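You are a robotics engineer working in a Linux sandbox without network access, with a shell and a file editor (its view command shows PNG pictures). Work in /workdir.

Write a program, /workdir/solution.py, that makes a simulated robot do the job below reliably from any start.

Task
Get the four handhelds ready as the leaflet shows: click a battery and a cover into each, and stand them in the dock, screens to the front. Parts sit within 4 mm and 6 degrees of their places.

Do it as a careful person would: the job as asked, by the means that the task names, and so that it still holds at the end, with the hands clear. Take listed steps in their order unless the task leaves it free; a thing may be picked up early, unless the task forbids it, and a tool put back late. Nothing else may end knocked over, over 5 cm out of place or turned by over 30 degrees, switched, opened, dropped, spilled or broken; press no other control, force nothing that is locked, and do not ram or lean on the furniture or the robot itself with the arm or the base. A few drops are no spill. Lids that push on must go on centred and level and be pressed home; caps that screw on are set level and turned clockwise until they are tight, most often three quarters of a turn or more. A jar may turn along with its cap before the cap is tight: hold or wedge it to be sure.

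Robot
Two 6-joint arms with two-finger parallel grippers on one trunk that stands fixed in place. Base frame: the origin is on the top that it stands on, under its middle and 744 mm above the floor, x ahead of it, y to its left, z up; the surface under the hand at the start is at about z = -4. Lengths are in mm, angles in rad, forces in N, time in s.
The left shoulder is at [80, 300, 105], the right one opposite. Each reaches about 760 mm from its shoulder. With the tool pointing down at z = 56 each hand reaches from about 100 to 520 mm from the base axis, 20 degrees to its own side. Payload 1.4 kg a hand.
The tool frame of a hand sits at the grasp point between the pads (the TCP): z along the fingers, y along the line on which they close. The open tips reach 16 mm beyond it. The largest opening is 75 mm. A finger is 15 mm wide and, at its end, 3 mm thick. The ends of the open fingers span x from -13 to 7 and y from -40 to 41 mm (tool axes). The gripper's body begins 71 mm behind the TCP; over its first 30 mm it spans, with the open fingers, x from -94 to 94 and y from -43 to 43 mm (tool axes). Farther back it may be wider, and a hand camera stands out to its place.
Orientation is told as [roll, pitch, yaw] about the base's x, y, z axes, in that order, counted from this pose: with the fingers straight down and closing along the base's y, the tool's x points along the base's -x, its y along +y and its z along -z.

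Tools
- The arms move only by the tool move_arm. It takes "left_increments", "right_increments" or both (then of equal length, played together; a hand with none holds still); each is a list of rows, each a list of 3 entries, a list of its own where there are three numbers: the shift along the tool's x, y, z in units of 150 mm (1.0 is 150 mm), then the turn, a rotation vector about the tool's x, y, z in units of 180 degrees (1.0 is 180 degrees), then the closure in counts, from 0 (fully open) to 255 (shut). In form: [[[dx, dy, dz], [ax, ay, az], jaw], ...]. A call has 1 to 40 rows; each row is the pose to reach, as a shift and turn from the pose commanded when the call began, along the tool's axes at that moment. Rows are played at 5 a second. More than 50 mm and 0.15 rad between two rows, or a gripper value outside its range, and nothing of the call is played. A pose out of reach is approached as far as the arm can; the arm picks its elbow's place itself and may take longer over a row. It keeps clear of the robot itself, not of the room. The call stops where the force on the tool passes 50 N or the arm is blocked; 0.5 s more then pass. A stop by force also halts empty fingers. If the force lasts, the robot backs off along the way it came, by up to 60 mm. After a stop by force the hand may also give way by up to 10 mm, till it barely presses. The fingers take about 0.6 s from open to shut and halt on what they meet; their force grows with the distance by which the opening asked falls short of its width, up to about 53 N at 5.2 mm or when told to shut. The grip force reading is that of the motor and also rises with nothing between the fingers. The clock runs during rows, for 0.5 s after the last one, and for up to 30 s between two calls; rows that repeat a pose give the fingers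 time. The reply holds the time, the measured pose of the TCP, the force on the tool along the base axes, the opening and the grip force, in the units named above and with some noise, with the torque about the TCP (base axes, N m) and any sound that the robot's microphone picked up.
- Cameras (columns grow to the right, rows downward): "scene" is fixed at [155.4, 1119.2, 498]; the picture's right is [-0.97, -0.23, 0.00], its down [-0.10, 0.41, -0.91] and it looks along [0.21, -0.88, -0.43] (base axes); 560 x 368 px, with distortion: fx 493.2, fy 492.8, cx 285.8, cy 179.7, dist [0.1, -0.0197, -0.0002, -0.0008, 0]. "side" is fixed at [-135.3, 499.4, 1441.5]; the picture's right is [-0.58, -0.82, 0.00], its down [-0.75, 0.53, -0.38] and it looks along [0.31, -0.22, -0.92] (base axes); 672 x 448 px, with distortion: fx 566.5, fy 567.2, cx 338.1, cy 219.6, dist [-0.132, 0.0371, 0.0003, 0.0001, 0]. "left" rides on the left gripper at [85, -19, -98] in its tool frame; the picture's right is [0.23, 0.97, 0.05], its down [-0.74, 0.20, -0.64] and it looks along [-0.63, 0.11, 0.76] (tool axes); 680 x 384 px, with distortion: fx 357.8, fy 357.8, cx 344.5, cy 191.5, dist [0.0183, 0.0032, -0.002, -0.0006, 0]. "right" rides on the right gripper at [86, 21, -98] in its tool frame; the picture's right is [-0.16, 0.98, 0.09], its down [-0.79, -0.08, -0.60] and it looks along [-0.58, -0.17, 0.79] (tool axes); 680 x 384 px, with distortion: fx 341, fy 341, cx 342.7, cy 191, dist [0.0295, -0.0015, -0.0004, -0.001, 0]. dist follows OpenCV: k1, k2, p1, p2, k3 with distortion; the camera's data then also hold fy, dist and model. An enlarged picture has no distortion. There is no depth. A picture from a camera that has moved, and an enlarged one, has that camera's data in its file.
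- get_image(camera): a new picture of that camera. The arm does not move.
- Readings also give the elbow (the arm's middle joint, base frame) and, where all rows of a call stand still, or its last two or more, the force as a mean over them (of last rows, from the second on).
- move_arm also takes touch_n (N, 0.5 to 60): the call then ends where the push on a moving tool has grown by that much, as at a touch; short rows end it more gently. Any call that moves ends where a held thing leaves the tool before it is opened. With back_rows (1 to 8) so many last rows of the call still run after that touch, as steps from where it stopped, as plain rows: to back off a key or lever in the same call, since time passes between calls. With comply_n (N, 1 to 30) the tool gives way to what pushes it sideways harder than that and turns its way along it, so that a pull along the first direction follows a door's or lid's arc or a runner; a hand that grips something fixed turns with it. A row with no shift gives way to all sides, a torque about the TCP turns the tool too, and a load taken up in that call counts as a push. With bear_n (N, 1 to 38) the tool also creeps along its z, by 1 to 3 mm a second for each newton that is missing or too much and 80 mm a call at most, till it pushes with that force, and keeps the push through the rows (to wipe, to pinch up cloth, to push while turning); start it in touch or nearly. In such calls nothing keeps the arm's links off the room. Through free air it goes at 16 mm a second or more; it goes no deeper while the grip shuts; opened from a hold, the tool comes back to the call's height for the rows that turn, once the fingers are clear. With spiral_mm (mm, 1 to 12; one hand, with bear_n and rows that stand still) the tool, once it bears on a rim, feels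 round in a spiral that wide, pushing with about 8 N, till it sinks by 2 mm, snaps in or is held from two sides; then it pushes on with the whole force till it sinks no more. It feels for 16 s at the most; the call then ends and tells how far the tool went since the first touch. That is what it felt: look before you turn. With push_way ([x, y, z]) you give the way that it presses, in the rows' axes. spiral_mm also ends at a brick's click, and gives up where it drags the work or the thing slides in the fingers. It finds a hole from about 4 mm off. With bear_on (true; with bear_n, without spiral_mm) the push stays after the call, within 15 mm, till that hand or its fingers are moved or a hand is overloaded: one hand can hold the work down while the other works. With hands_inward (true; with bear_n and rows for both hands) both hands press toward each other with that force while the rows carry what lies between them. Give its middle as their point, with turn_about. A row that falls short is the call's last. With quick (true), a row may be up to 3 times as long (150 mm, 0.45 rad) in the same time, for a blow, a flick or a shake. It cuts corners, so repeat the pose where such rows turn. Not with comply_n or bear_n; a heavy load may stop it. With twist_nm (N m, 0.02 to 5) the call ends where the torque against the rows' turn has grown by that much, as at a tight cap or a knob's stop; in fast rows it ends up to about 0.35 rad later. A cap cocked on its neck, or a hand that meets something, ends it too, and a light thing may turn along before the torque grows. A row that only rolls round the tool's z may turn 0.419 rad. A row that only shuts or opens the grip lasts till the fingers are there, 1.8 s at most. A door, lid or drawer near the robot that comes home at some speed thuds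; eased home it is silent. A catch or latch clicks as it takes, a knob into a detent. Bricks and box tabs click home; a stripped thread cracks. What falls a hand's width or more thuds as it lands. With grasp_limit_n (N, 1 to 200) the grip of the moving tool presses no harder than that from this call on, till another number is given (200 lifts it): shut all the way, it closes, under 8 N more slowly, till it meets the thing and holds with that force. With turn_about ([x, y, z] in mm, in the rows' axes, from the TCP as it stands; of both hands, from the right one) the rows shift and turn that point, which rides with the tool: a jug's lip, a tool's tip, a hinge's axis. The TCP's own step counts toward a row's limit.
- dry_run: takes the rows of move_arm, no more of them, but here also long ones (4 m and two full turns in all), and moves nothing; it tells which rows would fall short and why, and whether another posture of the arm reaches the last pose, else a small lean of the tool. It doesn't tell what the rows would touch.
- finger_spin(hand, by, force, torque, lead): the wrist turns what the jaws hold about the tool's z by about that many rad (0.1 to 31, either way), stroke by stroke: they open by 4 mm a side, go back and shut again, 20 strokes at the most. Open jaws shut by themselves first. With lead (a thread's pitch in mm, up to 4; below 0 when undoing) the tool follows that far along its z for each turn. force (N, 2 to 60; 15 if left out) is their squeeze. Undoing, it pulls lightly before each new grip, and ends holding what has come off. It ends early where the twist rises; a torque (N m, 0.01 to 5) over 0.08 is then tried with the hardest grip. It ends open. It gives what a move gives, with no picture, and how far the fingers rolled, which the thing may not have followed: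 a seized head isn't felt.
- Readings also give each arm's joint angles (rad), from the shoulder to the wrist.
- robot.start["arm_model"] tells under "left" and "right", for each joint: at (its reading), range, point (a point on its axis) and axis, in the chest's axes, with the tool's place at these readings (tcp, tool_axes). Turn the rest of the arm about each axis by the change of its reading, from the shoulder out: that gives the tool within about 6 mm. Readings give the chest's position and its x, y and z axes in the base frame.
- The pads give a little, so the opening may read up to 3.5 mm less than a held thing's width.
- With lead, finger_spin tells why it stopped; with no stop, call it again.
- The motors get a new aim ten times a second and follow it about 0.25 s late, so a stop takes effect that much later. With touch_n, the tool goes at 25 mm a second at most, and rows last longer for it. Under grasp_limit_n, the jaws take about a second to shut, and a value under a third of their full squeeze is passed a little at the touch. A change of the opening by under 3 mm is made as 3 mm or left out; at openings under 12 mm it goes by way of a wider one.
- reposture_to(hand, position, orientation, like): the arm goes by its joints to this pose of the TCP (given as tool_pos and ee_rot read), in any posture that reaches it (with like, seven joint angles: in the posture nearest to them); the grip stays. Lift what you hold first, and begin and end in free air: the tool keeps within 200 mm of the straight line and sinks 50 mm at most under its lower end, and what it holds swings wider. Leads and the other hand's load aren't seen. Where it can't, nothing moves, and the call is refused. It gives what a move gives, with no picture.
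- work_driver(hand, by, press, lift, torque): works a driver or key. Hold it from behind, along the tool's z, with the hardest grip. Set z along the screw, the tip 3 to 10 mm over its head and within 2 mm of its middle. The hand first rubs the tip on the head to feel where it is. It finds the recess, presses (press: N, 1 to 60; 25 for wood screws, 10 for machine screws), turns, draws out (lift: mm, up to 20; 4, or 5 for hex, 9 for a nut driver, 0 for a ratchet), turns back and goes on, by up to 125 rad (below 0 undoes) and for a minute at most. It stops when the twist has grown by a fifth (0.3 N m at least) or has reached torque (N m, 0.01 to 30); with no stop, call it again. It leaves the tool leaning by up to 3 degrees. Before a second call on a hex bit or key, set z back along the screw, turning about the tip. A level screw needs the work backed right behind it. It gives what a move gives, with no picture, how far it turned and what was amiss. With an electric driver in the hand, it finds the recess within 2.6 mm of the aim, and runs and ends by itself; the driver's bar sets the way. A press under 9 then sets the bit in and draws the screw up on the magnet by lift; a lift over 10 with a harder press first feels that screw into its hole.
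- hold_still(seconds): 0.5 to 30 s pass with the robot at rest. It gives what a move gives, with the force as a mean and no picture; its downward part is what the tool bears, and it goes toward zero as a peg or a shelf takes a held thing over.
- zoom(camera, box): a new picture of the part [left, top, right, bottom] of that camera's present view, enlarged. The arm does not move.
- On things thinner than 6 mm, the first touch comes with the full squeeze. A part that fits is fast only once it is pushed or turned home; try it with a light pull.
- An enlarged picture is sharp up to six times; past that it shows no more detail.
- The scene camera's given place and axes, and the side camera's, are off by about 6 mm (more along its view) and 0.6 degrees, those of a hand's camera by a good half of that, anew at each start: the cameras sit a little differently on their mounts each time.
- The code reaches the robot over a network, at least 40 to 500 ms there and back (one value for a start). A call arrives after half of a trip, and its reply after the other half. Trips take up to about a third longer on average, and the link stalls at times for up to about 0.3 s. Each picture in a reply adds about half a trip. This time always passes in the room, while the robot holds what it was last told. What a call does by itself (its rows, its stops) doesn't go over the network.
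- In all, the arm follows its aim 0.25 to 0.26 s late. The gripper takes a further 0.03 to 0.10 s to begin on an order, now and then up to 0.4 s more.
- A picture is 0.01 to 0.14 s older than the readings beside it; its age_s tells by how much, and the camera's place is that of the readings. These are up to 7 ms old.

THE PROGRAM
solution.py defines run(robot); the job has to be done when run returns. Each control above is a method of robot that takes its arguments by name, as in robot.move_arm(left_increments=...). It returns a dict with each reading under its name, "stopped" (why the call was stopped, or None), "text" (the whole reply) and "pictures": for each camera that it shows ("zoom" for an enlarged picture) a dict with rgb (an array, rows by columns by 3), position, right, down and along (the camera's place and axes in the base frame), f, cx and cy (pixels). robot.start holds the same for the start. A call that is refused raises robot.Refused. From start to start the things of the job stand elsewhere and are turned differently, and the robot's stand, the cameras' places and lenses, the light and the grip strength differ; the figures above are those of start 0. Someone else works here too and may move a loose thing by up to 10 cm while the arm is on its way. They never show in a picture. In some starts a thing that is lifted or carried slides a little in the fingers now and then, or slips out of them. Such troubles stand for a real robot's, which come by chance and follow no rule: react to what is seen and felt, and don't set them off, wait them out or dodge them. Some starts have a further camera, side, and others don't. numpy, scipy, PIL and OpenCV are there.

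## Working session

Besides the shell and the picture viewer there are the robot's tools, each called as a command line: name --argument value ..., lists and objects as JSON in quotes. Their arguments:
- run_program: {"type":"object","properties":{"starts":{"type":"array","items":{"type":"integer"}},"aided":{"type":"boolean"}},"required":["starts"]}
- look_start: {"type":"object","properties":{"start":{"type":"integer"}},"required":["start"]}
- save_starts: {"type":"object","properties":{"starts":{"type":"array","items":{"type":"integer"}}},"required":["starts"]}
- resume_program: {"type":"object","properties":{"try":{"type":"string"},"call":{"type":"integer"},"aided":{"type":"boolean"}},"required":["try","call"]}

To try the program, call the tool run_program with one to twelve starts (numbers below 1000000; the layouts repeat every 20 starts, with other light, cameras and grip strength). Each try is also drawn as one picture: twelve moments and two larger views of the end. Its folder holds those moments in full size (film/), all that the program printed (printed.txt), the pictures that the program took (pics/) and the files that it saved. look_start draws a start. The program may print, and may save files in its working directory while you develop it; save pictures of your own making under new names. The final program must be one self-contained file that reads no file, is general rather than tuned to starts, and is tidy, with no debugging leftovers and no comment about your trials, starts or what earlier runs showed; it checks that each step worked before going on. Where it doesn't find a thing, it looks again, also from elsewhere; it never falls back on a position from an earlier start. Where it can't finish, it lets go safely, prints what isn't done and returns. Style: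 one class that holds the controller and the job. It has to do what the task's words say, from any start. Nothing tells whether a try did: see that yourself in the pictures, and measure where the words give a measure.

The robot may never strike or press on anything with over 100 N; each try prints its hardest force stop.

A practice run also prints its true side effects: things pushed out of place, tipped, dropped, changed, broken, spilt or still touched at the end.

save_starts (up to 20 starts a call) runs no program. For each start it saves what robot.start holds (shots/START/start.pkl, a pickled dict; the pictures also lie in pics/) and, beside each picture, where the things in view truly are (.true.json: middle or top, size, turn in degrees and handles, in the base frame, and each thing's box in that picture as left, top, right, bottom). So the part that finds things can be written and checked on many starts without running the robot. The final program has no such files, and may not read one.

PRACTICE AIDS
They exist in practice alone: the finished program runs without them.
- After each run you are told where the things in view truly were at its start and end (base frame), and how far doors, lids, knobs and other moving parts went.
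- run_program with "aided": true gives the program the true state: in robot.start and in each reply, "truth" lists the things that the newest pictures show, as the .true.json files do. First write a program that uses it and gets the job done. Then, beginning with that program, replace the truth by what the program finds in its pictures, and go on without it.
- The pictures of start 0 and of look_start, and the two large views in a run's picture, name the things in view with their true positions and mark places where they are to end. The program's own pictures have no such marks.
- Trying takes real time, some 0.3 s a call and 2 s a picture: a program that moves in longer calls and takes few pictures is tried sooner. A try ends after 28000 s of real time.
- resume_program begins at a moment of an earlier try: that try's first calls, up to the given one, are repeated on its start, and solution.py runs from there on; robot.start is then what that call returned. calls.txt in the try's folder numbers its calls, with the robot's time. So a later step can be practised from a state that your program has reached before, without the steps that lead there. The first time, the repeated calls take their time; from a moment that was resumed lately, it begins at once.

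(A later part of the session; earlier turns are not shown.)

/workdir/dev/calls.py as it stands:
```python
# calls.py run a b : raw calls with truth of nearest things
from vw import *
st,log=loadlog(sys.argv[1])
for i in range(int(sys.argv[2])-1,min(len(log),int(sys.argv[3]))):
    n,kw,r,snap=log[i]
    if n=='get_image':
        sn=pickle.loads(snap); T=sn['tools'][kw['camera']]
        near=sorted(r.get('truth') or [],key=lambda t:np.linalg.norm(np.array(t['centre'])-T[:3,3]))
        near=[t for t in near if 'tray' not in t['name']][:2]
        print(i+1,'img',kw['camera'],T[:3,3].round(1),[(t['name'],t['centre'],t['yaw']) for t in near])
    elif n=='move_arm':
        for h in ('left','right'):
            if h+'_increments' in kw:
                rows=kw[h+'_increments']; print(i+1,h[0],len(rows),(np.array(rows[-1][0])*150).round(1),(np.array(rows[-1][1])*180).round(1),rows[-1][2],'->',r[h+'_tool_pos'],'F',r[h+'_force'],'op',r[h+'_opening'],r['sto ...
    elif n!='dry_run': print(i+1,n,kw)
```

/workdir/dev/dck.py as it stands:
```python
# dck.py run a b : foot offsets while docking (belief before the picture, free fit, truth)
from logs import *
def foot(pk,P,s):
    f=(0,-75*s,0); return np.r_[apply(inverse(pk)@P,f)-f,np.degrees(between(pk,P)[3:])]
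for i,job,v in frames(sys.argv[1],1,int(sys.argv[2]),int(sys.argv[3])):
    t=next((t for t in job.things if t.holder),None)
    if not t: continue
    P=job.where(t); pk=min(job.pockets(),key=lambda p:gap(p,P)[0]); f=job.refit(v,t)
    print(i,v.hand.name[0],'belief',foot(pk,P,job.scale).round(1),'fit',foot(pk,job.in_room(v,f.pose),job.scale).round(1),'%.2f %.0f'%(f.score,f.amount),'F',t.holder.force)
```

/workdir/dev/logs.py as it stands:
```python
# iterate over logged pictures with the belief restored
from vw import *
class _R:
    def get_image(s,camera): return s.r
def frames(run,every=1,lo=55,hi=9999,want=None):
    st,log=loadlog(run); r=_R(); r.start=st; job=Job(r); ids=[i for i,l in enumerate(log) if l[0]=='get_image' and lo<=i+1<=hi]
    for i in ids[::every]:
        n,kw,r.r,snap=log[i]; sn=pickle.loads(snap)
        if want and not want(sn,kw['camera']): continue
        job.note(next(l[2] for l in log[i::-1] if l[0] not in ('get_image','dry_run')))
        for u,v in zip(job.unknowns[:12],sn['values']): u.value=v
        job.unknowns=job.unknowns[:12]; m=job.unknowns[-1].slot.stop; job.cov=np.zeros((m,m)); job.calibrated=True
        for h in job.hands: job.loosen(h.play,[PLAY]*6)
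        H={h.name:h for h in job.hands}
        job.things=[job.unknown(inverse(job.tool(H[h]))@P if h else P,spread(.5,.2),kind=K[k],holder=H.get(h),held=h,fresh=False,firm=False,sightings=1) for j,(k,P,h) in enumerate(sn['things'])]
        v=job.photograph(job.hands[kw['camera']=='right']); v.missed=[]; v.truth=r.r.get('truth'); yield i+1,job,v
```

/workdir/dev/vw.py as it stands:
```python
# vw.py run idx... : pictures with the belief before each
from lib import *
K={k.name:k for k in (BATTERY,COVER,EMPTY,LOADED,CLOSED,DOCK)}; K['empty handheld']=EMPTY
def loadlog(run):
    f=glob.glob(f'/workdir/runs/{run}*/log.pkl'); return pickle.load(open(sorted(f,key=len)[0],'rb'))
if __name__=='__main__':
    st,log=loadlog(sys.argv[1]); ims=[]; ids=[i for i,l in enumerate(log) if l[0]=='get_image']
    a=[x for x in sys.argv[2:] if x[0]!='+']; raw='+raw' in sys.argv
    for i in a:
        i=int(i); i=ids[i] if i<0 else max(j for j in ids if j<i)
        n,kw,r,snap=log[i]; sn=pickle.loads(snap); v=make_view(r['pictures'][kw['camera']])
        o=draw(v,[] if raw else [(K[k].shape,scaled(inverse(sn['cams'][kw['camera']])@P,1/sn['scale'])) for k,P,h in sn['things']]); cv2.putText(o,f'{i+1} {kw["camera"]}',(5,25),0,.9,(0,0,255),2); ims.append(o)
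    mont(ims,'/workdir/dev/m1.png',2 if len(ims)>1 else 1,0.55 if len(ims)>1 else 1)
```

run_program --starts '[59,56,60,61,62,63,64,65,66,67,68,69]' --aided true

```text
start 59: the program ran to its end; ended at 677 s after 514 calls; force stops 0; side effects: none; picture: runs/025_start59/film.png
truly, at the start (base frame, mm): charging dock middle [465.0, 7.0, 24.0], turned -91.0 degrees; handheld middle [300.0, 152.0, 9.0], turned 81.0 degrees; handheld middle [272.0, 77.0, 9.0], turned 72.0 degrees; handheld middle [265.0, 0.0, 9.0], turned 84.0 degrees; handheld middle [240.0, -74.0, 9.0], turned 74.0 degrees; battery middle [263.0, 380.0, 5.0], turned 32.0 degrees; battery cover middle [238.0, -226.0, 4.0], turned 83.0 degrees; battery middle [276.0, 293.0, 5.0], turned 22.0 degrees; battery cover middle [227.0, -315.0, 4.0], turned 167.0 degrees; battery middle [330.0, 396.0, 5.0], turned -99.0 degrees; battery cover middle [339.0, -263.0, 4.0], turned 98.0 degrees; battery middle [343.0, 322.0, 5.0], turned -120.0 degrees; battery cover middle [336.0, -335.0, 4.0], turned -6.0 degrees; cover tray middle [283.0, -287.0, 0.0], turned -97.0 degrees; battery tray middle [297.0, 341.0, -1.0], turned -78.0 degrees; leaflet middle [568.0, 430.0, 125.0], turned -101.0 degrees
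truly, at the end (base frame, mm): charging dock middle [465.0, 7.0, 24.0], turned -91.0 degrees; handheld middle [475.0, -113.0, 89.0], turned 89.0 degrees; handheld middle [476.0, -33.0, 89.0], turned 89.0 degrees; handheld middle [477.0, 46.0, 89.0], turned 89.0 degrees; handheld middle [477.0, 127.0, 89.0], turned 89.0 degrees; battery middle [487.0, 46.0, 87.0], turned 90.0 degrees; battery cover middle [492.0, 46.0, 86.0], turned 89.0 degrees; battery middle [486.0, -33.0, 87.0], turned 89.0 degrees; battery cover middle [492.0, 127.0, 86.0], turned 89.0 degrees; battery middle [487.0, 127.0, 87.0], turned 89.0 degrees; battery cover middle [491.0, -33.0, 86.0], turned -91.0 degrees; battery middle [485.0, -113.0, 87.0], turned 89.0 degrees; battery cover middle [490.0, -113.0, 86.0], turned 90.0 degrees; battery tray middle [297.0, 341.0, -1.0], turned -78.0 degrees; cover tray middle [283.0, -287.0, 0.0], turned -97.0 degrees; teal t-shirt middle [271.0, -545.0, 34.0], its own corners (two of the hem, then the upper outer ends) [[260.0, -511.0, 0.0], [246.0, -534.0, 0.0], [287.0, -619.0, 0.0], [207.0, -444.0, -1.0]], the middle of its top edge [302.0, -492.0, 2.0], 19% lying open
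All four handhelds stand in the dock.

start 56: the program ran to its end; ended at 647 s after 559 calls; force stops 0; side effects: none; picture: runs/025_start56/film.png
truly, at the start (base frame, mm): charging dock middle [481.0, 128.0, 23.0], turned -87.0 degrees; handheld middle [277.0, 258.0, 8.0], turned -95.0 degrees; handheld middle [274.0, 181.0, 8.0], turned 88.0 degrees; handheld middle [271.0, 103.0, 8.0], turned 88.0 degrees; handheld middle [275.0, 12.0, 8.0], turned 90.0 degrees; battery middle [232.0, 464.0, 4.0], turned -14.0 degrees; battery cover middle [275.0, -152.0, 3.0], turned 16.0 degrees; battery middle [255.0, 386.0, 4.0], turned 49.0 degrees; battery cover middle [295.0, -223.0, 3.0], turned 111.0 degrees; battery middle [317.0, 467.0, 4.0], turned 101.0 degrees; battery cover middle [380.0, -118.0, 3.0], turned -102.0 degrees; battery middle [328.0, 395.0, 4.0], turned 114.0 degrees; battery cover middle [396.0, -203.0, 3.0], turned 42.0 degrees; teal t-shirt middle [334.0, -450.0, 34.0], its own corners (two of the hem, then the upper outer ends) [[321.0, -417.0, -1.0], [308.0, -441.0, -1.0], [356.0, -522.0, -1.0], [263.0, -354.0, -1.0]], the middle of its top edge [361.0, -395.0, 1.0], 19% lying open; cover tray middle [328.0, -173.0, -1.0], turned -81.0 degrees; returns basket middle [329.0, -445.0, 16.0], turned -88.0 degrees
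truly, at the end (base frame, mm): charging dock middle [481.0, 128.0, 23.0], turned -87.0 degrees; handheld middle [499.0, 8.0, 89.0], turned 93.0 degrees; handheld middle [495.0, 89.0, 89.0], turned 93.0 degrees; handheld middle [490.0, 169.0, 89.0], turned 93.0 degrees; handheld middle [486.0, 249.0, 89.0], turned 93.0 degrees; battery middle [510.0, 9.0, 87.0], turned 93.0 degrees; battery cover middle [510.0, 90.0, 86.0], turned 93.0 degrees; battery middle [501.0, 169.0, 87.0], turned 93.0 degrees; battery cover middle [501.0, 250.0, 86.0], turned 93.0 degrees; battery middle [496.0, 250.0, 87.0], turned 93.0 degrees; battery cover middle [515.0, 9.0, 86.0], turned 93.0 degrees; battery middle [505.0, 90.0, 87.0], turned 93.0 degrees; battery cover middle [506.0, 170.0, 86.0], turned 93.0 degrees; battery tray middle [281.0, 431.0, -2.0], turned -79.0 degrees; teal t-shirt middle [334.0, -450.0, 34.0], its own corners (two of the hem, then the upper outer ends) [[321.0, -417.0, -1.0], [308.0, -441.0, -1.0], [356.0, -522.0, -1.0], [263.0, -354.0, -1.0]], the middle of its top edge [361.0, -395.0, 1.0], 19% lying open; returns basket middle [329.0, -445.0, 16.0], turned -88.0 degrees
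Setback: a handheld with cover slipped out of the fingers.
Setback: the dock can't be seen.
All four handhelds stand in the dock.

start 60: the program ran to its end; ended at 849 s after 595 calls; force stops 0; side effects: none; picture: runs/025_start60/film.png
truly, at the start (base frame, mm): charging dock middle [443.0, 43.0, 26.0], turned -95.0 degrees; handheld middle [278.0, 182.0, 11.0], turned 84.0 degrees; handheld middle [276.0, 92.0, 11.0], turned 85.0 degrees; handheld middle [268.0, -6.0, 11.0], turned -100.0 degrees; handheld middle [263.0, -76.0, 11.0], turned 82.0 degrees; battery middle [258.0, 391.0, 7.0], turned 77.0 degrees; battery cover middle [220.0, -215.0, 5.0], turned -12.0 degrees; battery middle [256.0, 322.0, 7.0], turned 117.0 degrees; battery cover middle [209.0, -297.0, 5.0], turned 93.0 degrees; battery middle [340.0, 391.0, 7.0], turned -99.0 degrees; battery cover middle [322.0, -212.0, 5.0], turned 169.0 degrees; battery middle [365.0, 321.0, 7.0], turned -134.0 degrees; battery cover middle [302.0, -300.0, 5.0], turned 8.0 degrees; battery tray middle [309.0, 359.0, 1.0], turned -94.0 degrees; cover tray middle [258.0, -249.0, 1.0], turned -97.0 degrees; folded orange t-shirt middle [521.0, -509.0, 56.0], turned -95.0 degrees
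truly, at the end (base frame, mm): charging dock middle [443.0, 43.0, 26.0], turned -95.0 degrees; handheld middle [458.0, 83.0, 94.0], turned 85.0 degrees; handheld middle [444.0, -82.0, 94.0], turned 85.0 degrees; handheld middle [451.0, 0.0, 94.0], turned 85.0 degrees; handheld middle [465.0, 166.0, 94.0], turned 85.0 degrees; battery middle [455.0, -83.0, 92.0], turned 85.0 degrees; battery cover middle [474.0, 82.0, 91.0], turned -95.0 degrees; battery middle [469.0, 82.0, 92.0], turned 85.0 degrees; battery cover middle [481.0, 164.0, 91.0], turned -95.0 degrees; battery middle [476.0, 165.0, 92.0], turned 85.0 degrees; battery cover middle [467.0, -1.0, 91.0], turned -95.0 degrees; battery middle [462.0, -1.0, 92.0], turned 85.0 degrees; battery cover middle [460.0, -83.0, 91.0], turned -95.0 degrees; battery tray middle [309.0, 359.0, 1.0], turned -94.0 degrees; cover tray middle [258.0, -249.0, 1.0], turned -97.0 degrees; teal t-shirt middle [239.0, -502.0, 36.0], its own corners (two of the hem, then the upper outer ends) [[230.0, -467.0, 2.0], [214.0, -489.0, 2.0], [250.0, -577.0, 1.0], [181.0, -397.0, 1.0]], the middle of its top edge [273.0, -451.0, 3.0], 19% lying open
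Setback: a battery is no longer at its place.
Setback: a cover didn't click in.
All four handhelds stand in the dock.

start 61: the program ran to its end; ended at 775 s after 522 calls; force stops 0; side effects: none; picture: runs/025_start61/film.png
truly, at the start (base frame, mm): charging dock middle [481.0, 155.0, 23.0], turned -96.0 degrees; handheld middle [284.0, 241.0, 9.0], turned 92.0 degrees; handheld middle [278.0, 175.0, 9.0], turned 93.0 degrees; handheld middle [281.0, 94.0, 9.0], turned 93.0 degrees; handheld middle [285.0, 12.0, 9.0], turned -73.0 degrees; battery middle [222.0, 457.0, 5.0], turned 24.0 degrees; battery cover middle [254.0, -124.0, 3.0], turned 72.0 degrees; battery middle [254.0, 386.0, 5.0], turned 70.0 degrees; battery cover middle [266.0, -205.0, 3.0], turned -179.0 degrees; battery middle [306.0, 473.0, 5.0], turned -79.0 degrees; battery cover middle [347.0, -134.0, 3.0], turned 0.0 degrees; battery middle [322.0, 416.0, 5.0], turned 115.0 degrees; battery cover middle [347.0, -207.0, 3.0], turned 91.0 degrees; teal t-shirt middle [305.0, -428.0, 34.0], its own corners (two of the hem, then the upper outer ends) [[292.0, -394.0, 0.0], [278.0, -418.0, 0.0], [324.0, -501.0, -1.0], [235.0, -331.0, -1.0]], the middle of its top edge [332.0, -374.0, 2.0], 19% lying open; returns basket middle [299.0, -423.0, 18.0], turned -89.0 degrees; cover tray middle [292.0, -168.0, -1.0], turned -90.0 degrees
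truly, at the end (base frame, mm): charging dock middle [481.0, 155.0, 23.0], turned -96.0 degrees; handheld middle [480.0, 36.0, 87.0], turned 84.0 degrees; handheld middle [488.0, 115.0, 87.0], turned 84.0 degrees; handheld middle [496.0, 193.0, 87.0], turned 84.0 degrees; handheld middle [503.0, 271.0, 87.0], turned 84.0 degrees; battery middle [490.0, 35.0, 85.0], turned 84.0 degrees; battery cover middle [495.0, 35.0, 84.0], turned 84.0 degrees; battery middle [506.0, 192.0, 85.0], turned 84.0 degrees; battery cover middle [518.0, 270.0, 84.0], turned -96.0 degrees; battery middle [514.0, 270.0, 85.0], turned 84.0 degrees; battery cover middle [503.0, 114.0, 84.0], turned 84.0 degrees; battery middle [498.0, 114.0, 85.0], turned 84.0 degrees; battery cover middle [510.0, 191.0, 84.0], turned 84.0 degrees; teal t-shirt middle [305.0, -428.0, 34.0], its own corners (two of the hem, then the upper outer ends) [[292.0, -394.0, 0.0], [278.0, -418.0, 0.0], [324.0, -501.0, -1.0], [235.0, -331.0, -1.0]], the middle of its top edge [332.0, -374.0, 2.0], 19% lying open; returns basket middle [299.0, -423.0, 18.0], turned -89.0 degrees; battery tray middle [272.0, 431.0, 0.0], turned -73.0 degrees
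Setback: a cover is no longer at its place.
Setback: a cover is no longer at its place.
All four handhelds stand in the dock.

start 62: the program ran to its end; ended at 721 s after 538 calls; force stops 0; side effects: none; picture: runs/025_start62/film.png
truly, at the start (base frame, mm): charging dock middle [500.0, 92.0, 24.0], turned -71.0 degrees; handheld middle [280.0, 185.0, 8.0], turned -90.0 degrees; handheld middle [285.0, 86.0, 8.0], turned 98.0 degrees; handheld middle [296.0, 0.0, 8.0], turned 104.0 degrees; handheld middle [302.0, -76.0, 8.0], turned -77.0 degrees; battery middle [234.0, 383.0, 5.0], turned 10.0 degrees; battery cover middle [321.0, -192.0, 3.0], turned -175.0 degrees; battery middle [238.0, 320.0, 5.0], turned 93.0 degrees; battery cover middle [309.0, -273.0, 3.0], turned -97.0 degrees; battery middle [307.0, 418.0, 5.0], turned -22.0 degrees; battery cover middle [405.0, -191.0, 3.0], turned -66.0 degrees; battery middle [332.0, 355.0, 5.0], turned 110.0 degrees; battery cover middle [407.0, -281.0, 3.0], turned 98.0 degrees; cover tray middle [354.0, -234.0, -1.0], turned -88.0 degrees; battery tray middle [267.0, 374.0, -1.0], turned -73.0 degrees; teal t-shirt middle [376.0, -490.0, 34.0], its own corners (two of the hem, then the upper outer ends) [[360.0, -457.0, 0.0], [349.0, -482.0, 0.0], [401.0, -561.0, -1.0], [299.0, -398.0, -1.0]], the middle of its top edge [399.0, -434.0, 1.0], 19% lying open
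truly, at the end (base frame, mm): charging dock middle [500.0, 92.0, 24.0], turned -71.0 degrees; handheld middle [550.0, -19.0, 90.0], turned 109.0 degrees; handheld middle [524.0, 57.0, 90.0], turned 109.0 degrees; handheld middle [498.0, 134.0, 90.0], turned 109.0 degrees; handheld middle [472.0, 210.0, 90.0], turned 109.0 degrees; battery middle [560.0, -15.0, 87.0], turned 109.0 degrees; battery cover middle [565.0, -14.0, 86.0], turned 109.0 degrees; battery middle [508.0, 137.0, 88.0], turned 109.0 degrees; battery cover middle [513.0, 139.0, 86.0], turned -71.0 degrees; battery middle [482.0, 214.0, 88.0], turned 108.0 degrees; battery cover middle [539.0, 62.0, 86.0], turned -71.0 degrees; battery middle [534.0, 60.0, 88.0], turned 109.0 degrees; battery cover middle [487.0, 215.0, 86.0], turned -71.0 degrees; battery tray middle [266.0, 374.0, -1.0], turned -72.0 degrees; cover tray middle [354.0, -234.0, -1.0], turned -88.0 degrees; teal t-shirt middle [376.0, -490.0, 34.0], its own corners (two of the hem, then the upper outer ends) [[360.0, -457.0, 0.0], [349.0, -482.0, 0.0], [401.0, -561.0, -1.0], [299.0, -398.0, -1.0]], the middle of its top edge [399.0, -434.0, 1.0], 19% lying open
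All four handhelds stand in the dock.

start 63: the program ran to its end; ended at 764 s after 528 calls; force stops 0; side effects: none; picture: runs/025_start63/film.png
truly, at the start (base frame, mm): charging dock middle [457.0, 53.0, 22.0], turned -89.0 degrees; handheld middle [273.0, 197.0, 6.0], turned -99.0 degrees; handheld middle [271.0, 121.0, 6.0], turned 80.0 degrees; handheld middle [273.0, 28.0, 6.0], turned 85.0 degrees; handheld middle [266.0, -49.0, 6.0], turned 91.0 degrees; battery middle [233.0, 393.0, 2.0], turned 104.0 degrees; battery cover middle [251.0, -210.0, 1.0], turned 74.0 degrees; battery middle [234.0, 321.0, 2.0], turned 96.0 degrees; battery cover middle [257.0, -299.0, 1.0], turned 53.0 degrees; battery middle [339.0, 380.0, 2.0], turned 61.0 degrees; battery cover middle [340.0, -215.0, 1.0], turned 90.0 degrees; battery middle [321.0, 310.0, 2.0], turned 96.0 degrees; battery cover middle [365.0, -294.0, 1.0], turned -150.0 degrees; cover tray middle [299.0, -254.0, -4.0], turned -85.0 degrees; battery tray middle [282.0, 353.0, -4.0], turned -95.0 degrees; leaflet middle [529.0, 472.0, 127.0], turned -85.0 degrees
truly, at the end (base frame, mm): charging dock middle [457.0, 53.0, 22.0], turned -89.0 degrees; handheld middle [470.0, 12.0, 90.0], turned 91.0 degrees; handheld middle [472.0, -71.0, 90.0], turned 91.0 degrees; handheld middle [468.0, 94.0, 90.0], turned 91.0 degrees; handheld middle [465.0, 177.0, 90.0], turned 91.0 degrees; battery middle [483.0, -71.0, 87.0], turned 91.0 degrees; battery cover middle [483.0, 94.0, 86.0], turned 91.0 degrees; battery middle [480.0, 12.0, 87.0], turned 91.0 degrees; battery cover middle [488.0, -71.0, 86.0], turned -89.0 degrees; battery middle [476.0, 178.0, 87.0], turned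 91.0 degrees; battery cover middle [481.0, 178.0, 86.0], turned 91.0 degrees; battery middle [479.0, 94.0, 87.0], turned 92.0 degrees; battery cover middle [485.0, 12.0, 86.0], turned -88.0 degrees; battery tray middle [282.0, 353.0, -4.0], turned -95.0 degrees; cover tray middle [299.0, -254.0, -4.0], turned -85.0 degrees; teal t-shirt middle [326.0, -515.0, 31.0], its own corners (two of the hem, then the upper outer ends) [[311.0, -482.0, -3.0], [299.0, -506.0, -3.0], [349.0, -586.0, -4.0], [252.0, -421.0, -4.0]], the middle of its top edge [351.0, -459.0, -2.0], 19% lying open
All four handhelds stand in the dock.

start 64: the program ran to its end; ended at 651 s after 519 calls; force stops 0; side effects: none; picture: runs/025_start64/film.png
truly, at the start (base frame, mm): charging dock middle [470.0, -53.0, 23.0], turned -98.0 degrees; handheld middle [291.0, 94.0, 8.0], turned 89.0 degrees; handheld middle [282.0, 25.0, 8.0], turned 85.0 degrees; handheld middle [274.0, -53.0, 8.0], turned 84.0 degrees; handheld middle [265.0, -130.0, 8.0], turned 84.0 degrees; battery middle [284.0, 330.0, 4.0], turned 82.0 degrees; battery cover middle [241.0, -269.0, 3.0], turned 91.0 degrees; battery middle [252.0, 266.0, 4.0], turned -38.0 degrees; battery cover middle [218.0, -338.0, 3.0], turned 68.0 degrees; battery middle [365.0, 310.0, 4.0], turned 36.0 degrees; battery cover middle [326.0, -284.0, 3.0], turned 106.0 degrees; battery middle [336.0, 241.0, 4.0], turned -46.0 degrees; battery cover middle [313.0, -359.0, 3.0], turned -83.0 degrees; battery tray middle [312.0, 287.0, -2.0], turned -106.0 degrees; cover tray middle [277.0, -308.0, -2.0], turned -101.0 degrees; leaflet middle [626.0, 421.0, 125.0], turned -88.0 degrees
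truly, at the end (base frame, mm): charging dock middle [470.0, -53.0, 23.0], turned -98.0 degrees; handheld middle [465.0, -177.0, 92.0], turned 82.0 degrees; handheld middle [476.0, -95.0, 92.0], turned 82.0 degrees; handheld middle [498.0, 70.0, 92.0], turned 82.0 degrees; handheld middle [487.0, -12.0, 92.0], turned 82.0 degrees; battery middle [475.0, -179.0, 89.0], turned 82.0 degrees; battery cover middle [514.0, 67.0, 88.0], turned 82.0 degrees; battery middle [486.0, -97.0, 89.0], turned 82.0 degrees; battery cover middle [480.0, -179.0, 88.0], turned -98.0 degrees; battery middle [508.0, 68.0, 89.0], turned 82.0 degrees; battery cover middle [491.0, -98.0, 88.0], turned 82.0 degrees; battery middle [497.0, -14.0, 89.0], turned 82.0 degrees; battery cover middle [503.0, -15.0, 88.0], turned -98.0 degrees; cover tray middle [277.0, -308.0, -2.0], turned -101.0 degrees; battery tray middle [312.0, 287.0, -2.0], turned -106.0 degrees; teal t-shirt middle [247.0, -576.0, 33.0], its own corners (two of the hem, then the upper outer ends) [[239.0, -540.0, -1.0], [222.0, -562.0, -1.0], [257.0, -650.0, -2.0], [191.0, -470.0, -2.0]], the middle of its top edge [281.0, -525.0, 1.0], 19% lying open
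Setback: a cover is no longer at its place.
All four handhelds stand in the dock.

start 65: the program ran to its end; ended at 843 s after 515 calls; force stops 0; side effects: none; picture: runs/025_start65/film.png
truly, at the start (base frame, mm): charging dock middle [493.0, 42.0, 23.0], turned -88.0 degrees; handheld middle [290.0, 193.0, 9.0], turned 93.0 degrees; handheld middle [300.0, 115.0, 9.0], turned 89.0 degrees; handheld middle [299.0, 28.0, 9.0], turned 93.0 degrees; handheld middle [308.0, -51.0, 9.0], turned 82.0 degrees; battery middle [256.0, 411.0, 5.0], turned 135.0 degrees; battery cover middle [288.0, -198.0, 3.0], turned 86.0 degrees; battery middle [266.0, 334.0, 5.0], turned 96.0 degrees; battery cover middle [299.0, -285.0, 3.0], turned 14.0 degrees; battery middle [351.0, 418.0, 5.0], turned -145.0 degrees; battery cover middle [371.0, -175.0, 3.0], turned -2.0 degrees; battery middle [342.0, 345.0, 5.0], turned 116.0 degrees; battery cover middle [366.0, -266.0, 3.0], turned 109.0 degrees; cover tray middle [334.0, -232.0, -1.0], turned -86.0 degrees; battery tray middle [302.0, 375.0, -1.0], turned -83.0 degrees; teal t-shirt middle [343.0, -513.0, 35.0], its own corners (two of the hem, then the upper outer ends) [[329.0, -479.0, 0.0], [316.0, -503.0, 0.0], [363.0, -585.0, 0.0], [272.0, -416.0, 0.0]], the middle of its top edge [369.0, -458.0, 2.0], 19% lying open
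truly, at the end (base frame, mm): charging dock middle [493.0, 42.0, 23.0], turned -88.0 degrees; handheld middle [510.0, -78.0, 89.0], turned 92.0 degrees; handheld middle [506.0, 2.0, 89.0], turned 92.0 degrees; handheld middle [503.0, 82.0, 89.0], turned 92.0 degrees; handheld middle [500.0, 162.0, 89.0], turned 92.0 degrees; battery middle [516.0, 2.0, 87.0], turned 92.0 degrees; battery cover middle [518.0, 83.0, 86.0], turned 92.0 degrees; battery middle [520.0, -78.0, 87.0], turned 92.0 degrees; battery cover middle [522.0, 3.0, 86.0], turned 93.0 degrees; battery middle [510.0, 162.0, 87.0], turned 92.0 degrees; battery cover middle [525.0, -78.0, 86.0], turned 92.0 degrees; battery middle [513.0, 83.0, 87.0], turned 93.0 degrees; battery cover middle [515.0, 162.0, 86.0], turned 92.0 degrees; battery tray middle [302.0, 375.0, -1.0], turned -83.0 degrees; cover tray middle [335.0, -232.0, -1.0], turned -86.0 degrees; teal t-shirt middle [343.0, -513.0, 35.0], its own corners (two of the hem, then the upper outer ends) [[329.0, -479.0, 0.0], [316.0, -503.0, 0.0], [363.0, -585.0, 0.0], [272.0, -416.0, 0.0]], the middle of its top edge [369.0, -458.0, 2.0], 19% lying open
Setback: a battery is no longer at its place.
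All four handhelds stand in the dock.

start 66: the program ran to its end; ended at 761 s after 501 calls; force stops 0; side effects: none; picture: runs/025_start66/film.png
truly, at the start (base frame, mm): charging dock middle [410.0, 54.0, 29.0], turned -77.0 degrees; handheld middle [213.0, 201.0, 13.0], turned 90.0 degrees; handheld middle [213.0, 116.0, 13.0], turned 90.0 degrees; handheld middle [213.0, 31.0, 13.0], turned 90.0 degrees; handheld middle [213.0, -54.0, 13.0], turned -87.0 degrees; battery middle [199.0, 418.0, 9.0], turned 98.0 degrees; battery cover middle [214.0, -184.0, 8.0], turned -75.0 degrees; battery middle [193.0, 351.0, 9.0], turned -169.0 degrees; battery cover middle [218.0, -258.0, 8.0], turned 101.0 degrees; battery middle [285.0, 417.0, 9.0], turned 3.0 degrees; battery cover middle [315.0, -175.0, 8.0], turned 91.0 degrees; battery middle [288.0, 336.0, 9.0], turned 107.0 degrees; battery cover middle [322.0, -248.0, 8.0], turned -93.0 degrees; cover tray middle [267.0, -219.0, 3.0], turned -87.0 degrees; folded orange t-shirt middle [544.0, -464.0, 58.0], turned -90.0 degrees; folded orange t-shirt middle [545.0, -469.0, 37.0], turned -88.0 degrees
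truly, at the end (base frame, mm): charging dock middle [410.0, 54.0, 29.0], turned -77.0 degrees; handheld middle [213.0, 200.0, 13.0], turned 90.0 degrees; handheld middle [211.0, 115.0, 13.0], turned 90.0 degrees; handheld middle [209.0, 30.0, 13.0], turned 90.0 degrees; handheld middle [409.0, 285.0, 20.0], turned 112.0 degrees; battery middle [209.0, 30.0, 24.0], turned 90.0 degrees; battery cover middle [213.0, 200.0, 30.0], turned -90.0 degrees; battery middle [211.0, 115.0, 24.0], turned 90.0 degrees; battery cover middle [410.0, 285.0, 4.0], turned -67.0 degrees; battery middle [409.0, 285.0, 8.0], turned 112.0 degrees; battery cover middle [211.0, 115.0, 30.0], turned -91.0 degrees; battery middle [213.0, 200.0, 24.0], turned 90.0 degrees; battery cover middle [209.0, 30.0, 30.0], turned -90.0 degrees; battery tray middle [245.0, 375.0, 3.0], turned -94.0 degrees; teal t-shirt middle [263.0, -486.0, 38.0], its own corners (two of the hem, then the upper outer ends) [[250.0, -452.0, 4.0], [237.0, -476.0, 4.0], [281.0, -559.0, 3.0], [195.0, -388.0, 3.0]], the middle of its top edge [291.0, -432.0, 5.0], 19% lying open; returns basket middle [258.0, -481.0, 20.0], turned -90.0 degrees
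Setback: a handheld with cover is no longer at its place.
Setback: a handheld can't be found.
Not done: 1 of the handhelds have no battery; 1 of the handhelds have no cover; 4 of the handhelds aren't in t

start 67: the program ran to its end; ended at 797 s after 501 calls; force stops 0; side effects: none; picture: runs/025_start67/film.png
truly, at the start (base frame, mm): charging dock middle [453.0, -46.0, 19.0], turned -93.0 degrees; handheld middle [259.0, 91.0, 5.0], turned 84.0 degrees; handheld middle [249.0, 4.0, 5.0], turned 85.0 degrees; handheld middle [237.0, -70.0, 5.0], turned 78.0 degrees; handheld middle [236.0, -154.0, 5.0], turned 90.0 degrees; battery middle [241.0, 314.0, 1.0], turned 90.0 degrees; battery cover middle [236.0, -320.0, 0.0], turned 94.0 degrees; battery middle [225.0, 228.0, 1.0], turned 88.0 degrees; battery cover middle [234.0, -396.0, 0.0], turned 35.0 degrees; battery middle [327.0, 303.0, 1.0], turned 31.0 degrees; battery cover middle [323.0, -314.0, 0.0], turned 86.0 degrees; battery middle [304.0, 222.0, 1.0], turned -1.0 degrees; battery cover middle [320.0, -404.0, 0.0], turned -97.0 degrees; battery tray middle [272.0, 266.0, -4.0], turned -91.0 degrees; cover tray middle [278.0, -352.0, -4.0], turned -90.0 degrees; leaflet middle [578.0, 381.0, 127.0], turned -91.0 degrees
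truly, at the end (base frame, mm): charging dock middle [453.0, -46.0, 19.0], turned -93.0 degrees; handheld middle [457.0, -163.0, 84.0], turned 87.0 degrees; handheld middle [462.0, -86.0, 84.0], turned 87.0 degrees; handheld middle [466.0, -7.0, 84.0], turned 87.0 degrees; handheld middle [471.0, 71.0, 84.0], turned 87.0 degrees; battery middle [471.0, -87.0, 82.0], turned 87.0 degrees; battery cover middle [481.0, -8.0, 81.0], turned 87.0 degrees; battery middle [476.0, -8.0, 82.0], turned 87.0 degrees; battery cover middle [486.0, 70.0, 81.0], turned 87.0 degrees; battery middle [467.0, -164.0, 82.0], turned 87.0 degrees; battery cover middle [472.0, -164.0, 81.0], turned 87.0 degrees; battery middle [481.0, 71.0, 82.0], turned 87.0 degrees; battery cover middle [476.0, -87.0, 81.0], turned -93.0 degrees; cover tray middle [278.0, -352.0, -4.0], turned -90.0 degrees; battery tray middle [272.0, 266.0, -4.0], turned -91.0 degrees; green plug middle [148.0, 537.0, -4.0], turned -66.0 degrees
All four handhelds stand in the dock.

start 68: the program ran to its end; ended at 783 s after 538 calls; force stops 0; side effects: none; picture: runs/025_start68/film.png
truly, at the start (base frame, mm): charging dock middle [469.0, 51.0, 22.0], turned -104.0 degrees; handheld middle [341.0, 238.0, 7.0], turned 73.0 degrees; handheld middle [323.0, 145.0, 7.0], turned 77.0 degrees; handheld middle [294.0, 70.0, 7.0], turned -92.0 degrees; handheld middle [275.0, -6.0, 7.0], turned -90.0 degrees; battery middle [335.0, 413.0, 4.0], turned 49.0 degrees; battery cover middle [274.0, -161.0, 3.0], turned -138.0 degrees; battery middle [310.0, 349.0, 4.0], turned 7.0 degrees; battery cover middle [254.0, -259.0, 3.0], turned -80.0 degrees; battery middle [406.0, 398.0, 4.0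], turned -172.0 degrees; battery cover middle [350.0, -179.0, 3.0], turned -23.0 degrees; battery middle [384.0, 325.0, 4.0], turned -83.0 degrees; battery cover middle [349.0, -277.0, 3.0], turned 79.0 degrees; battery tray middle [364.0, 375.0, -2.0], turned -110.0 degrees; cover tray middle [308.0, -216.0, -1.0], turned -103.0 degrees; handheld tray middle [304.0, 109.0, -2.0], turned -104.0 degrees
truly, at the end (base frame, mm): charging dock middle [469.0, 51.0, 22.0], turned -104.0 degrees; handheld middle [470.0, 10.0, 87.0], turned 76.0 degrees; handheld middle [451.0, -67.0, 87.0], turned 76.0 degrees; handheld middle [489.0, 86.0, 87.0], turned 76.0 degrees; handheld middle [508.0, 164.0, 87.0], turned 76.0 degrees; battery middle [460.0, -70.0, 85.0], turned 76.0 degrees; battery cover middle [485.0, 6.0, 84.0], turned 76.0 degrees; battery middle [518.0, 161.0, 85.0], turned 76.0 degrees; battery cover middle [504.0, 83.0, 84.0], turned 76.0 degrees; battery middle [480.0, 7.0, 85.0], turned 76.0 degrees; battery cover middle [465.0, -71.0, 84.0], turned 76.0 degrees; battery middle [499.0, 84.0, 85.0], turned 76.0 degrees; battery cover middle [523.0, 160.0, 84.0], turned -104.0 degrees; teal t-shirt middle [273.0, -484.0, 33.0], its own corners (two of the hem, then the upper outer ends) [[265.0, -448.0, -1.0], [249.0, -470.0, -1.0], [283.0, -558.0, -2.0], [217.0, -378.0, -2.0]], the middle of its top edge [307.0, -433.0, 0.0], 19% lying open; returns basket middle [269.0, -477.0, 15.0], turned -96.0 degrees; battery tray middle [364.0, 375.0, -2.0], turned -110.0 degrees
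All four handhelds stand in the dock.

start 69: the program ran to its end; ended at 902 s after 512 calls; force stops 0; side effects: none; picture: runs/025_start69/film.png
truly, at the start (base frame, mm): charging dock middle [466.0, 44.0, 28.0], turned -88.0 degrees; handheld middle [273.0, 206.0, 12.0], turned 88.0 degrees; handheld middle [291.0, 89.0, 12.0], turned -80.0 degrees; handheld middle [297.0, 11.0, 12.0], turned 91.0 degrees; handheld middle [304.0, -78.0, 12.0], turned 97.0 degrees; battery middle [230.0, 412.0, 8.0], turned 59.0 degrees; battery cover middle [277.0, -225.0, 6.0], turned 80.0 degrees; battery middle [223.0, 341.0, 8.0], turned 91.0 degrees; battery cover middle [269.0, -311.0, 6.0], turned 102.0 degrees; battery middle [314.0, 410.0, 8.0], turned -169.0 degrees; battery cover middle [374.0, -203.0, 6.0], turned 108.0 degrees; battery middle [307.0, 343.0, 8.0], turned 88.0 degrees; battery cover middle [365.0, -302.0, 6.0], turned 89.0 degrees; cover tray middle [324.0, -258.0, 2.0], turned -89.0 degrees; battery tray middle [268.0, 372.0, 2.0], turned -86.0 degrees; teal t-shirt middle [361.0, -518.0, 37.0], its own corners (two of the hem, then the upper outer ends) [[346.0, -485.0, 2.0], [334.0, -509.0, 2.0], [385.0, -589.0, 2.0], [286.0, -425.0, 2.0]], the middle of its top edge [385.0, -462.0, 4.0], 19% lying open
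truly, at the end (base frame, mm): charging dock middle [466.0, 44.0, 28.0], turned -88.0 degrees; handheld middle [260.0, 202.0, 12.0], turned 92.0 degrees; handheld middle [288.0, 88.0, 12.0], turned -80.0 degrees; handheld middle [295.0, 11.0, 12.0], turned 91.0 degrees; handheld middle [412.0, 260.0, 19.0], turned 101.0 degrees; battery middle [295.0, 11.0, 23.0], turned 91.0 degrees; battery cover middle [260.0, 202.0, 28.0], turned -90.0 degrees; battery middle [260.0, 202.0, 23.0], turned 91.0 degrees; battery cover middle [412.0, 260.0, 2.0], turned 101.0 degrees; battery middle [412.0, 260.0, 7.0], turned 101.0 degrees; battery cover middle [288.0, 88.0, 28.0], turned 100.0 degrees; battery middle [288.0, 88.0, 23.0], turned -80.0 degrees; battery cover middle [295.0, 11.0, 28.0], turned 91.0 degrees; battery tray middle [268.0, 372.0, 2.0], turned -87.0 degrees; cover tray middle [324.0, -258.0, 2.0], turned -89.0 degrees; teal t-shirt middle [361.0, -518.0, 37.0], its own corners (two of the hem, then the upper outer ends) [[346.0, -485.0, 2.0], [334.0, -509.0, 2.0], [385.0, -589.0, 2.0], [286.0, -425.0, 2.0]], the middle of its top edge [385.0, -462.0, 4.0], 19% lying open
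Setback: a handheld with cover is no longer at its place.
Setback: a handheld can't be found.
Not done: 1 of the handhelds have no battery; 1 of the handhelds have no cover; 4 of the handhelds aren't in t
```

```bash
cd /workdir && for s in 66 69; do echo "== $s"; grep -B8 -A4 "Setback: a handheld with" runs/025_start$s/trace.txt | cut -c1-130; done; for s in 56 60 61; do echo "== $s"; grep -B4 -A2 "Setback" runs/025_start$s/trace.txt | cut -c1-120; done
```

```text
== 66
   #315 held not seen by left [(0.6, 78), (0.6, 78)]
   misfit [1.34 5.77 0.17]
#320 t416 PRESS cove[201, 200, 41] battH[201, 201, 19] 
   #326 l F [ 2.6 -0.4 18.2] z 56.8 op 14.0 heard: snap
#329 t429 PICK R coveH[199, -53, 18] g(90,0,y-5)
#339 t442 HAND_OVER coveH[199, -53, 64] [311, -97, 165, -3] g(90,-45,y36)
#356 t468 STAND coveH[307, -99, 157] 0
   #373 missed coveH[359, 263, 101]
Setback: a handheld with cover is no longer at its place.
#373 t490 SEARCH
   #384 missed dock[378, 137, 3]
   #428 discover dock[379, 137, 3] lean 0 score 0.69
Setback: a handheld can't be found.
== 69
#315 t516 PICK R cove[387, -204, 9] g(-90,10,y5)
#326 t533 INSERT cove[388, -203, 55] battH[301, 89, 14]  1
#336 t547 PRESS cove[302, 89, 31] battH[302, 89, 14] 
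   #344 l F [ 3.1 -0.1  5.6] z 52.8 op 14.5 heard: snap
#347 t566 PICK R coveH[316, -78, 14] g(-90,0,y5)
#358 t585 HAND_OVER coveH[317, -78, 58] [367, -48, 225, 21] g(90,-35,y36)
#377 t617 STAND coveH[370, -51, 201] 0
   #393 missed coveH[480, 257, 97]
Setback: a handheld with cover is no longer at its place.
#393 t644 SEARCH
Setback: a handheld can't be found.
Not done: 1 of the handhelds have no battery; 1 of the handhelds have no cover; 4 of the handhelds aren't in the dock.
    dock [474.4 128.6  -1.4] -87.8 0.1
== 56
#353 t395 HAND_OVER coveH[272, 6, 55] [396, -26, 213, 19] g(90,-35,y36)
#370 t416 STAND coveH[396, -26, 199] 0
#387 t435 PICK L coveH[274, 255, 12] g(90,0,y-5)
   #397 l F [-0.3 -0.2 -2.5] z 70.2 op 5.0 stopped in row 4 (left hand): the held thing left the tool; the commanded pos
Setback: a handheld with cover slipped out of the fingers.
#397 t448 SEARCH
   #400 discover coveH[277, 255, 12] lean 0 score 1.00
--
#501 t569 PICK L coveH[277, 255, 12] g(90,0,y-5)
#512 t584 HAND_OVER coveH[279, 255, 57] [332, -112, 160, 175] g(90,-35,y48)
#531 t611 STAND coveH[327, -112, 144] 3
   #534 slid [ 0.  -3.1  1.5 -2.3  0.5  0.2]
Setback: the dock can't be seen.
#537 t620 STAND coveH[500, 2, 157] 3
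All four handhelds stand in the dock.
== 60
   #85 l F [ 1.8 -2.9 15.3] z 47.2 op 14.3 heard: snap
#88 t138 PICK L batt[261, 322, 10] g(-90,0,y5)
   #93 missed batt[262, 322, 10]
   #93 discover batt[288, 337, 10] lean 0 score 1.00
Setback: a battery is no longer at its place.
#94 t148 PICK L batt[288, 337, 10] g(180,0,y0)
#102 t160 INSERT batt[289, 338, 56] emptH[284, 182, 14]  0
--
#352 t497 INSERT cove[219, -298, 54] battH[271, -76, 14]  1
#362 t512 PRESS cove[272, -75, 35] battH[272, -76, 13] 
   #370 r F [ 0.4 -1.6  7. ] z 51.7 op 14.0 heard: snap
   misfit [1.11 3.44 3.2 ]
Setback: a cover didn't click in.
   misfit [1.11 3.44 3.2 ]
#373 t528 PRESS cove[270, -76, 33] battH[271, -76, 14] 
== 61
#249 t368 INSERT cove[248, -128, 55] battH[278, 241, 12]  0
   #252 slid [ 0.  -1.8  1.8 -0.5 -0.  -0.1]
#260 t381 PRESS cove[279, 242, 28] battH[279, 241, 12] 
   #266 l F [-1.1 -0.7 10.9] z 48.5 op 15.6 heard: snap
Setback: a cover is no longer at its place.
   misfit [ 7.44 15.62  0.39]
#269 t394 PICK L cove[273, 247, 43] g(-90,0,y5)
   #272 discover coveH[279, 242, 12] lean 0 score 1.00
   #279 missed cove[273, 247, 44]
Setback: a cover is no longer at its place.
#280 t410 SEARCH
   #286 discover coveH[279, 241, 13] lean 0 score 1.00
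```

```bash
cd /workdir/dev && export OMP_NUM_THREADS=1 OPENBLAS_NUM_THREADS=1 && python dck.py 025_start66 357 373; python calls.py 025_start66 366 373 | cut -c1-170; python dck.py 025_start69 378 393; python calls.py 025_start69 388 393 | cut -c1-170; python vw.py 025_start69 387 389 391 393
```

```text
359 l belief [-3.4 58.6 -4.7  0.4 -0.7 -0.4] fit [-3.2 58.9 -4.6 -0.1 -1.3 -0.2] 0.81 119 F [ 1.6 -0.6 -0.5]
362 r belief [-3.2 58.8 -4.8  0.3 -0.9 -0.3] fit [-1.8 59.  -3.9  0.7 -1.6 -0.3] 0.99 153 F [ 1.2 -0.9 -0.4]
366 r belief [-0.3 38.1 -0.2 -0.1 -0.   0. ] fit [ 1.4 37.5  0.6  0.2 -0.5 -0. ] 0.98 138 F [-1.4  0.6 -2.1]
368 r belief [ 1.5 14.4 -0.4  0.2 -0.   0.3] fit [ 1.6 13.5 -0.2  0.4 -0.3  0.2] 0.96 110 F [2.7 0.1 0.3]
370 r belief [-0.2 -2.3 -0.3  1.4  0.3 -0.1] fit [-0.5 -2.6  0.   1.6 -0.1 -0.2] 0.97 88 F [-0.1  0.5  0.7]
366 img right [231.3  60.7 221.8] [('battery cover', [209.0, 30.0, 30.0], -90.0), ('battery cover', [211.0, 115.0, 30.0], -91.0)]
367 l 5 [18.3 -0.1 15.9] [-0.   0.1 -0.2] 255 -> [376.5, 259.6, 159.6] F [2.7, 0.1, 0.3] op 53.0  
368 img right [231.2  60.7 221.8] [('battery cover', [209.0, 30.0, 30.0], -90.0), ('battery cover', [211.0, 115.0, 30.0], -91.0)]
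369 l 4 [11.8 -0.4 14. ] [ 0.1  1.7 -0.3] 255 -> [376.2, 258.5, 143.2] F [-0.1, 0.5, 0.7] op 53.0  
370 img right [231.2  60.7 221.9] [('battery cover', [209.0, 30.0, 30.0], -90.0), ('battery cover', [211.0, 115.0, 30.0], -91.0)]
371 l 2 [0. 0. 0.] [0. 0. 0.] 38 -> [377.3, 258.5, 142.2] F [-2.2, 0.5, -2.3] op 64.2  
372 l 5 [ -2.5  -1.8 -55.2] [ 0.2  0.1 -0.1] 38 -> [349.3, 249.2, 188.7] F [1.3, 0.8, -2.5] op 64.2  
373 img right [231.2  60.7 221.9] [('battery cover', [209.0, 30.0, 30.0], -90.0), ('battery cover', [211.0, 115.0, 30.0], -91.0)]
380 l belief [ 1.4 63.5 -3.9 -0.9 -0.6 -1.1] fit [ 1.1 63.5 -5.  -0.5 -1.1 -1.3] 0.90 121 F [-3.2  1.1  0. ]
383 r belief [ 1.4 63.5 -4.3 -0.8 -0.7 -1.2] fit [ 2.7 63.9 -5.3 -0.1 -1.5 -1.2] 0.94 144 F [-2.6  0.3  0.5]
386 r belief [-0.1 37.3 -0.2  0.2  0.3 -0. ] fit [ 0.9 37.3 -0.6  0.7 -0.4 -0.1] 0.93 140 F [-0.7  0.5  0.7]
388 r belief [-0.6 13.9  1.3  0.1 -0.2 -0.1] fit [ 1.  12.7  1.5  0.4 -0.5 -0. ] 0.92 112 F [ 2.6  0.9 -0.5]
390 r belief [ 1.  -1.5  0.1  1.3  0.1  0. ] fit [ 1.4 -1.9  0.8  1.5 -0.2 -0. ] 0.93 89 F [0.4 0.4 0. ]
388 img right [349.5 126.8 229.6] [('handheld', [469.0, 256.0, 110.0], 93.0), ('battery cover', [290.0, 89.0, 28.0], 99.0)]
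389 l 4 [12.9 -0.4 10.7] [-0.3  1.8 -0.2] 255 -> [476.7, 256.1, 126.3] F [0.4, 0.4, 0.0] op 53.6  
390 img right [349.5 126.9 229.6] [('battery cover', [290.0, 89.0, 28.0], 99.0), ('battery', [290.0, 89.0, 23.0], -80.0)]
391 l 2 [0. 0. 0.] [0. 0. 0.] 38 -> [480.4, 255.7, 128.4] F [-1.7, 1.2, -0.7] op 63.6  
392 l 5 [  2.    1.1 -54.7] [-0. -0.  0.] 38 -> [446.4, 252.5, 169.8] F [-0.1, 0.1, -2.2] op 63.6  
393 img right [349.6 126.8 229.5] [('battery cover', [288.0, 88.0, 28.0], 100.0), ('battery', [288.0, 88.0, 23.0], -80.0)]
```

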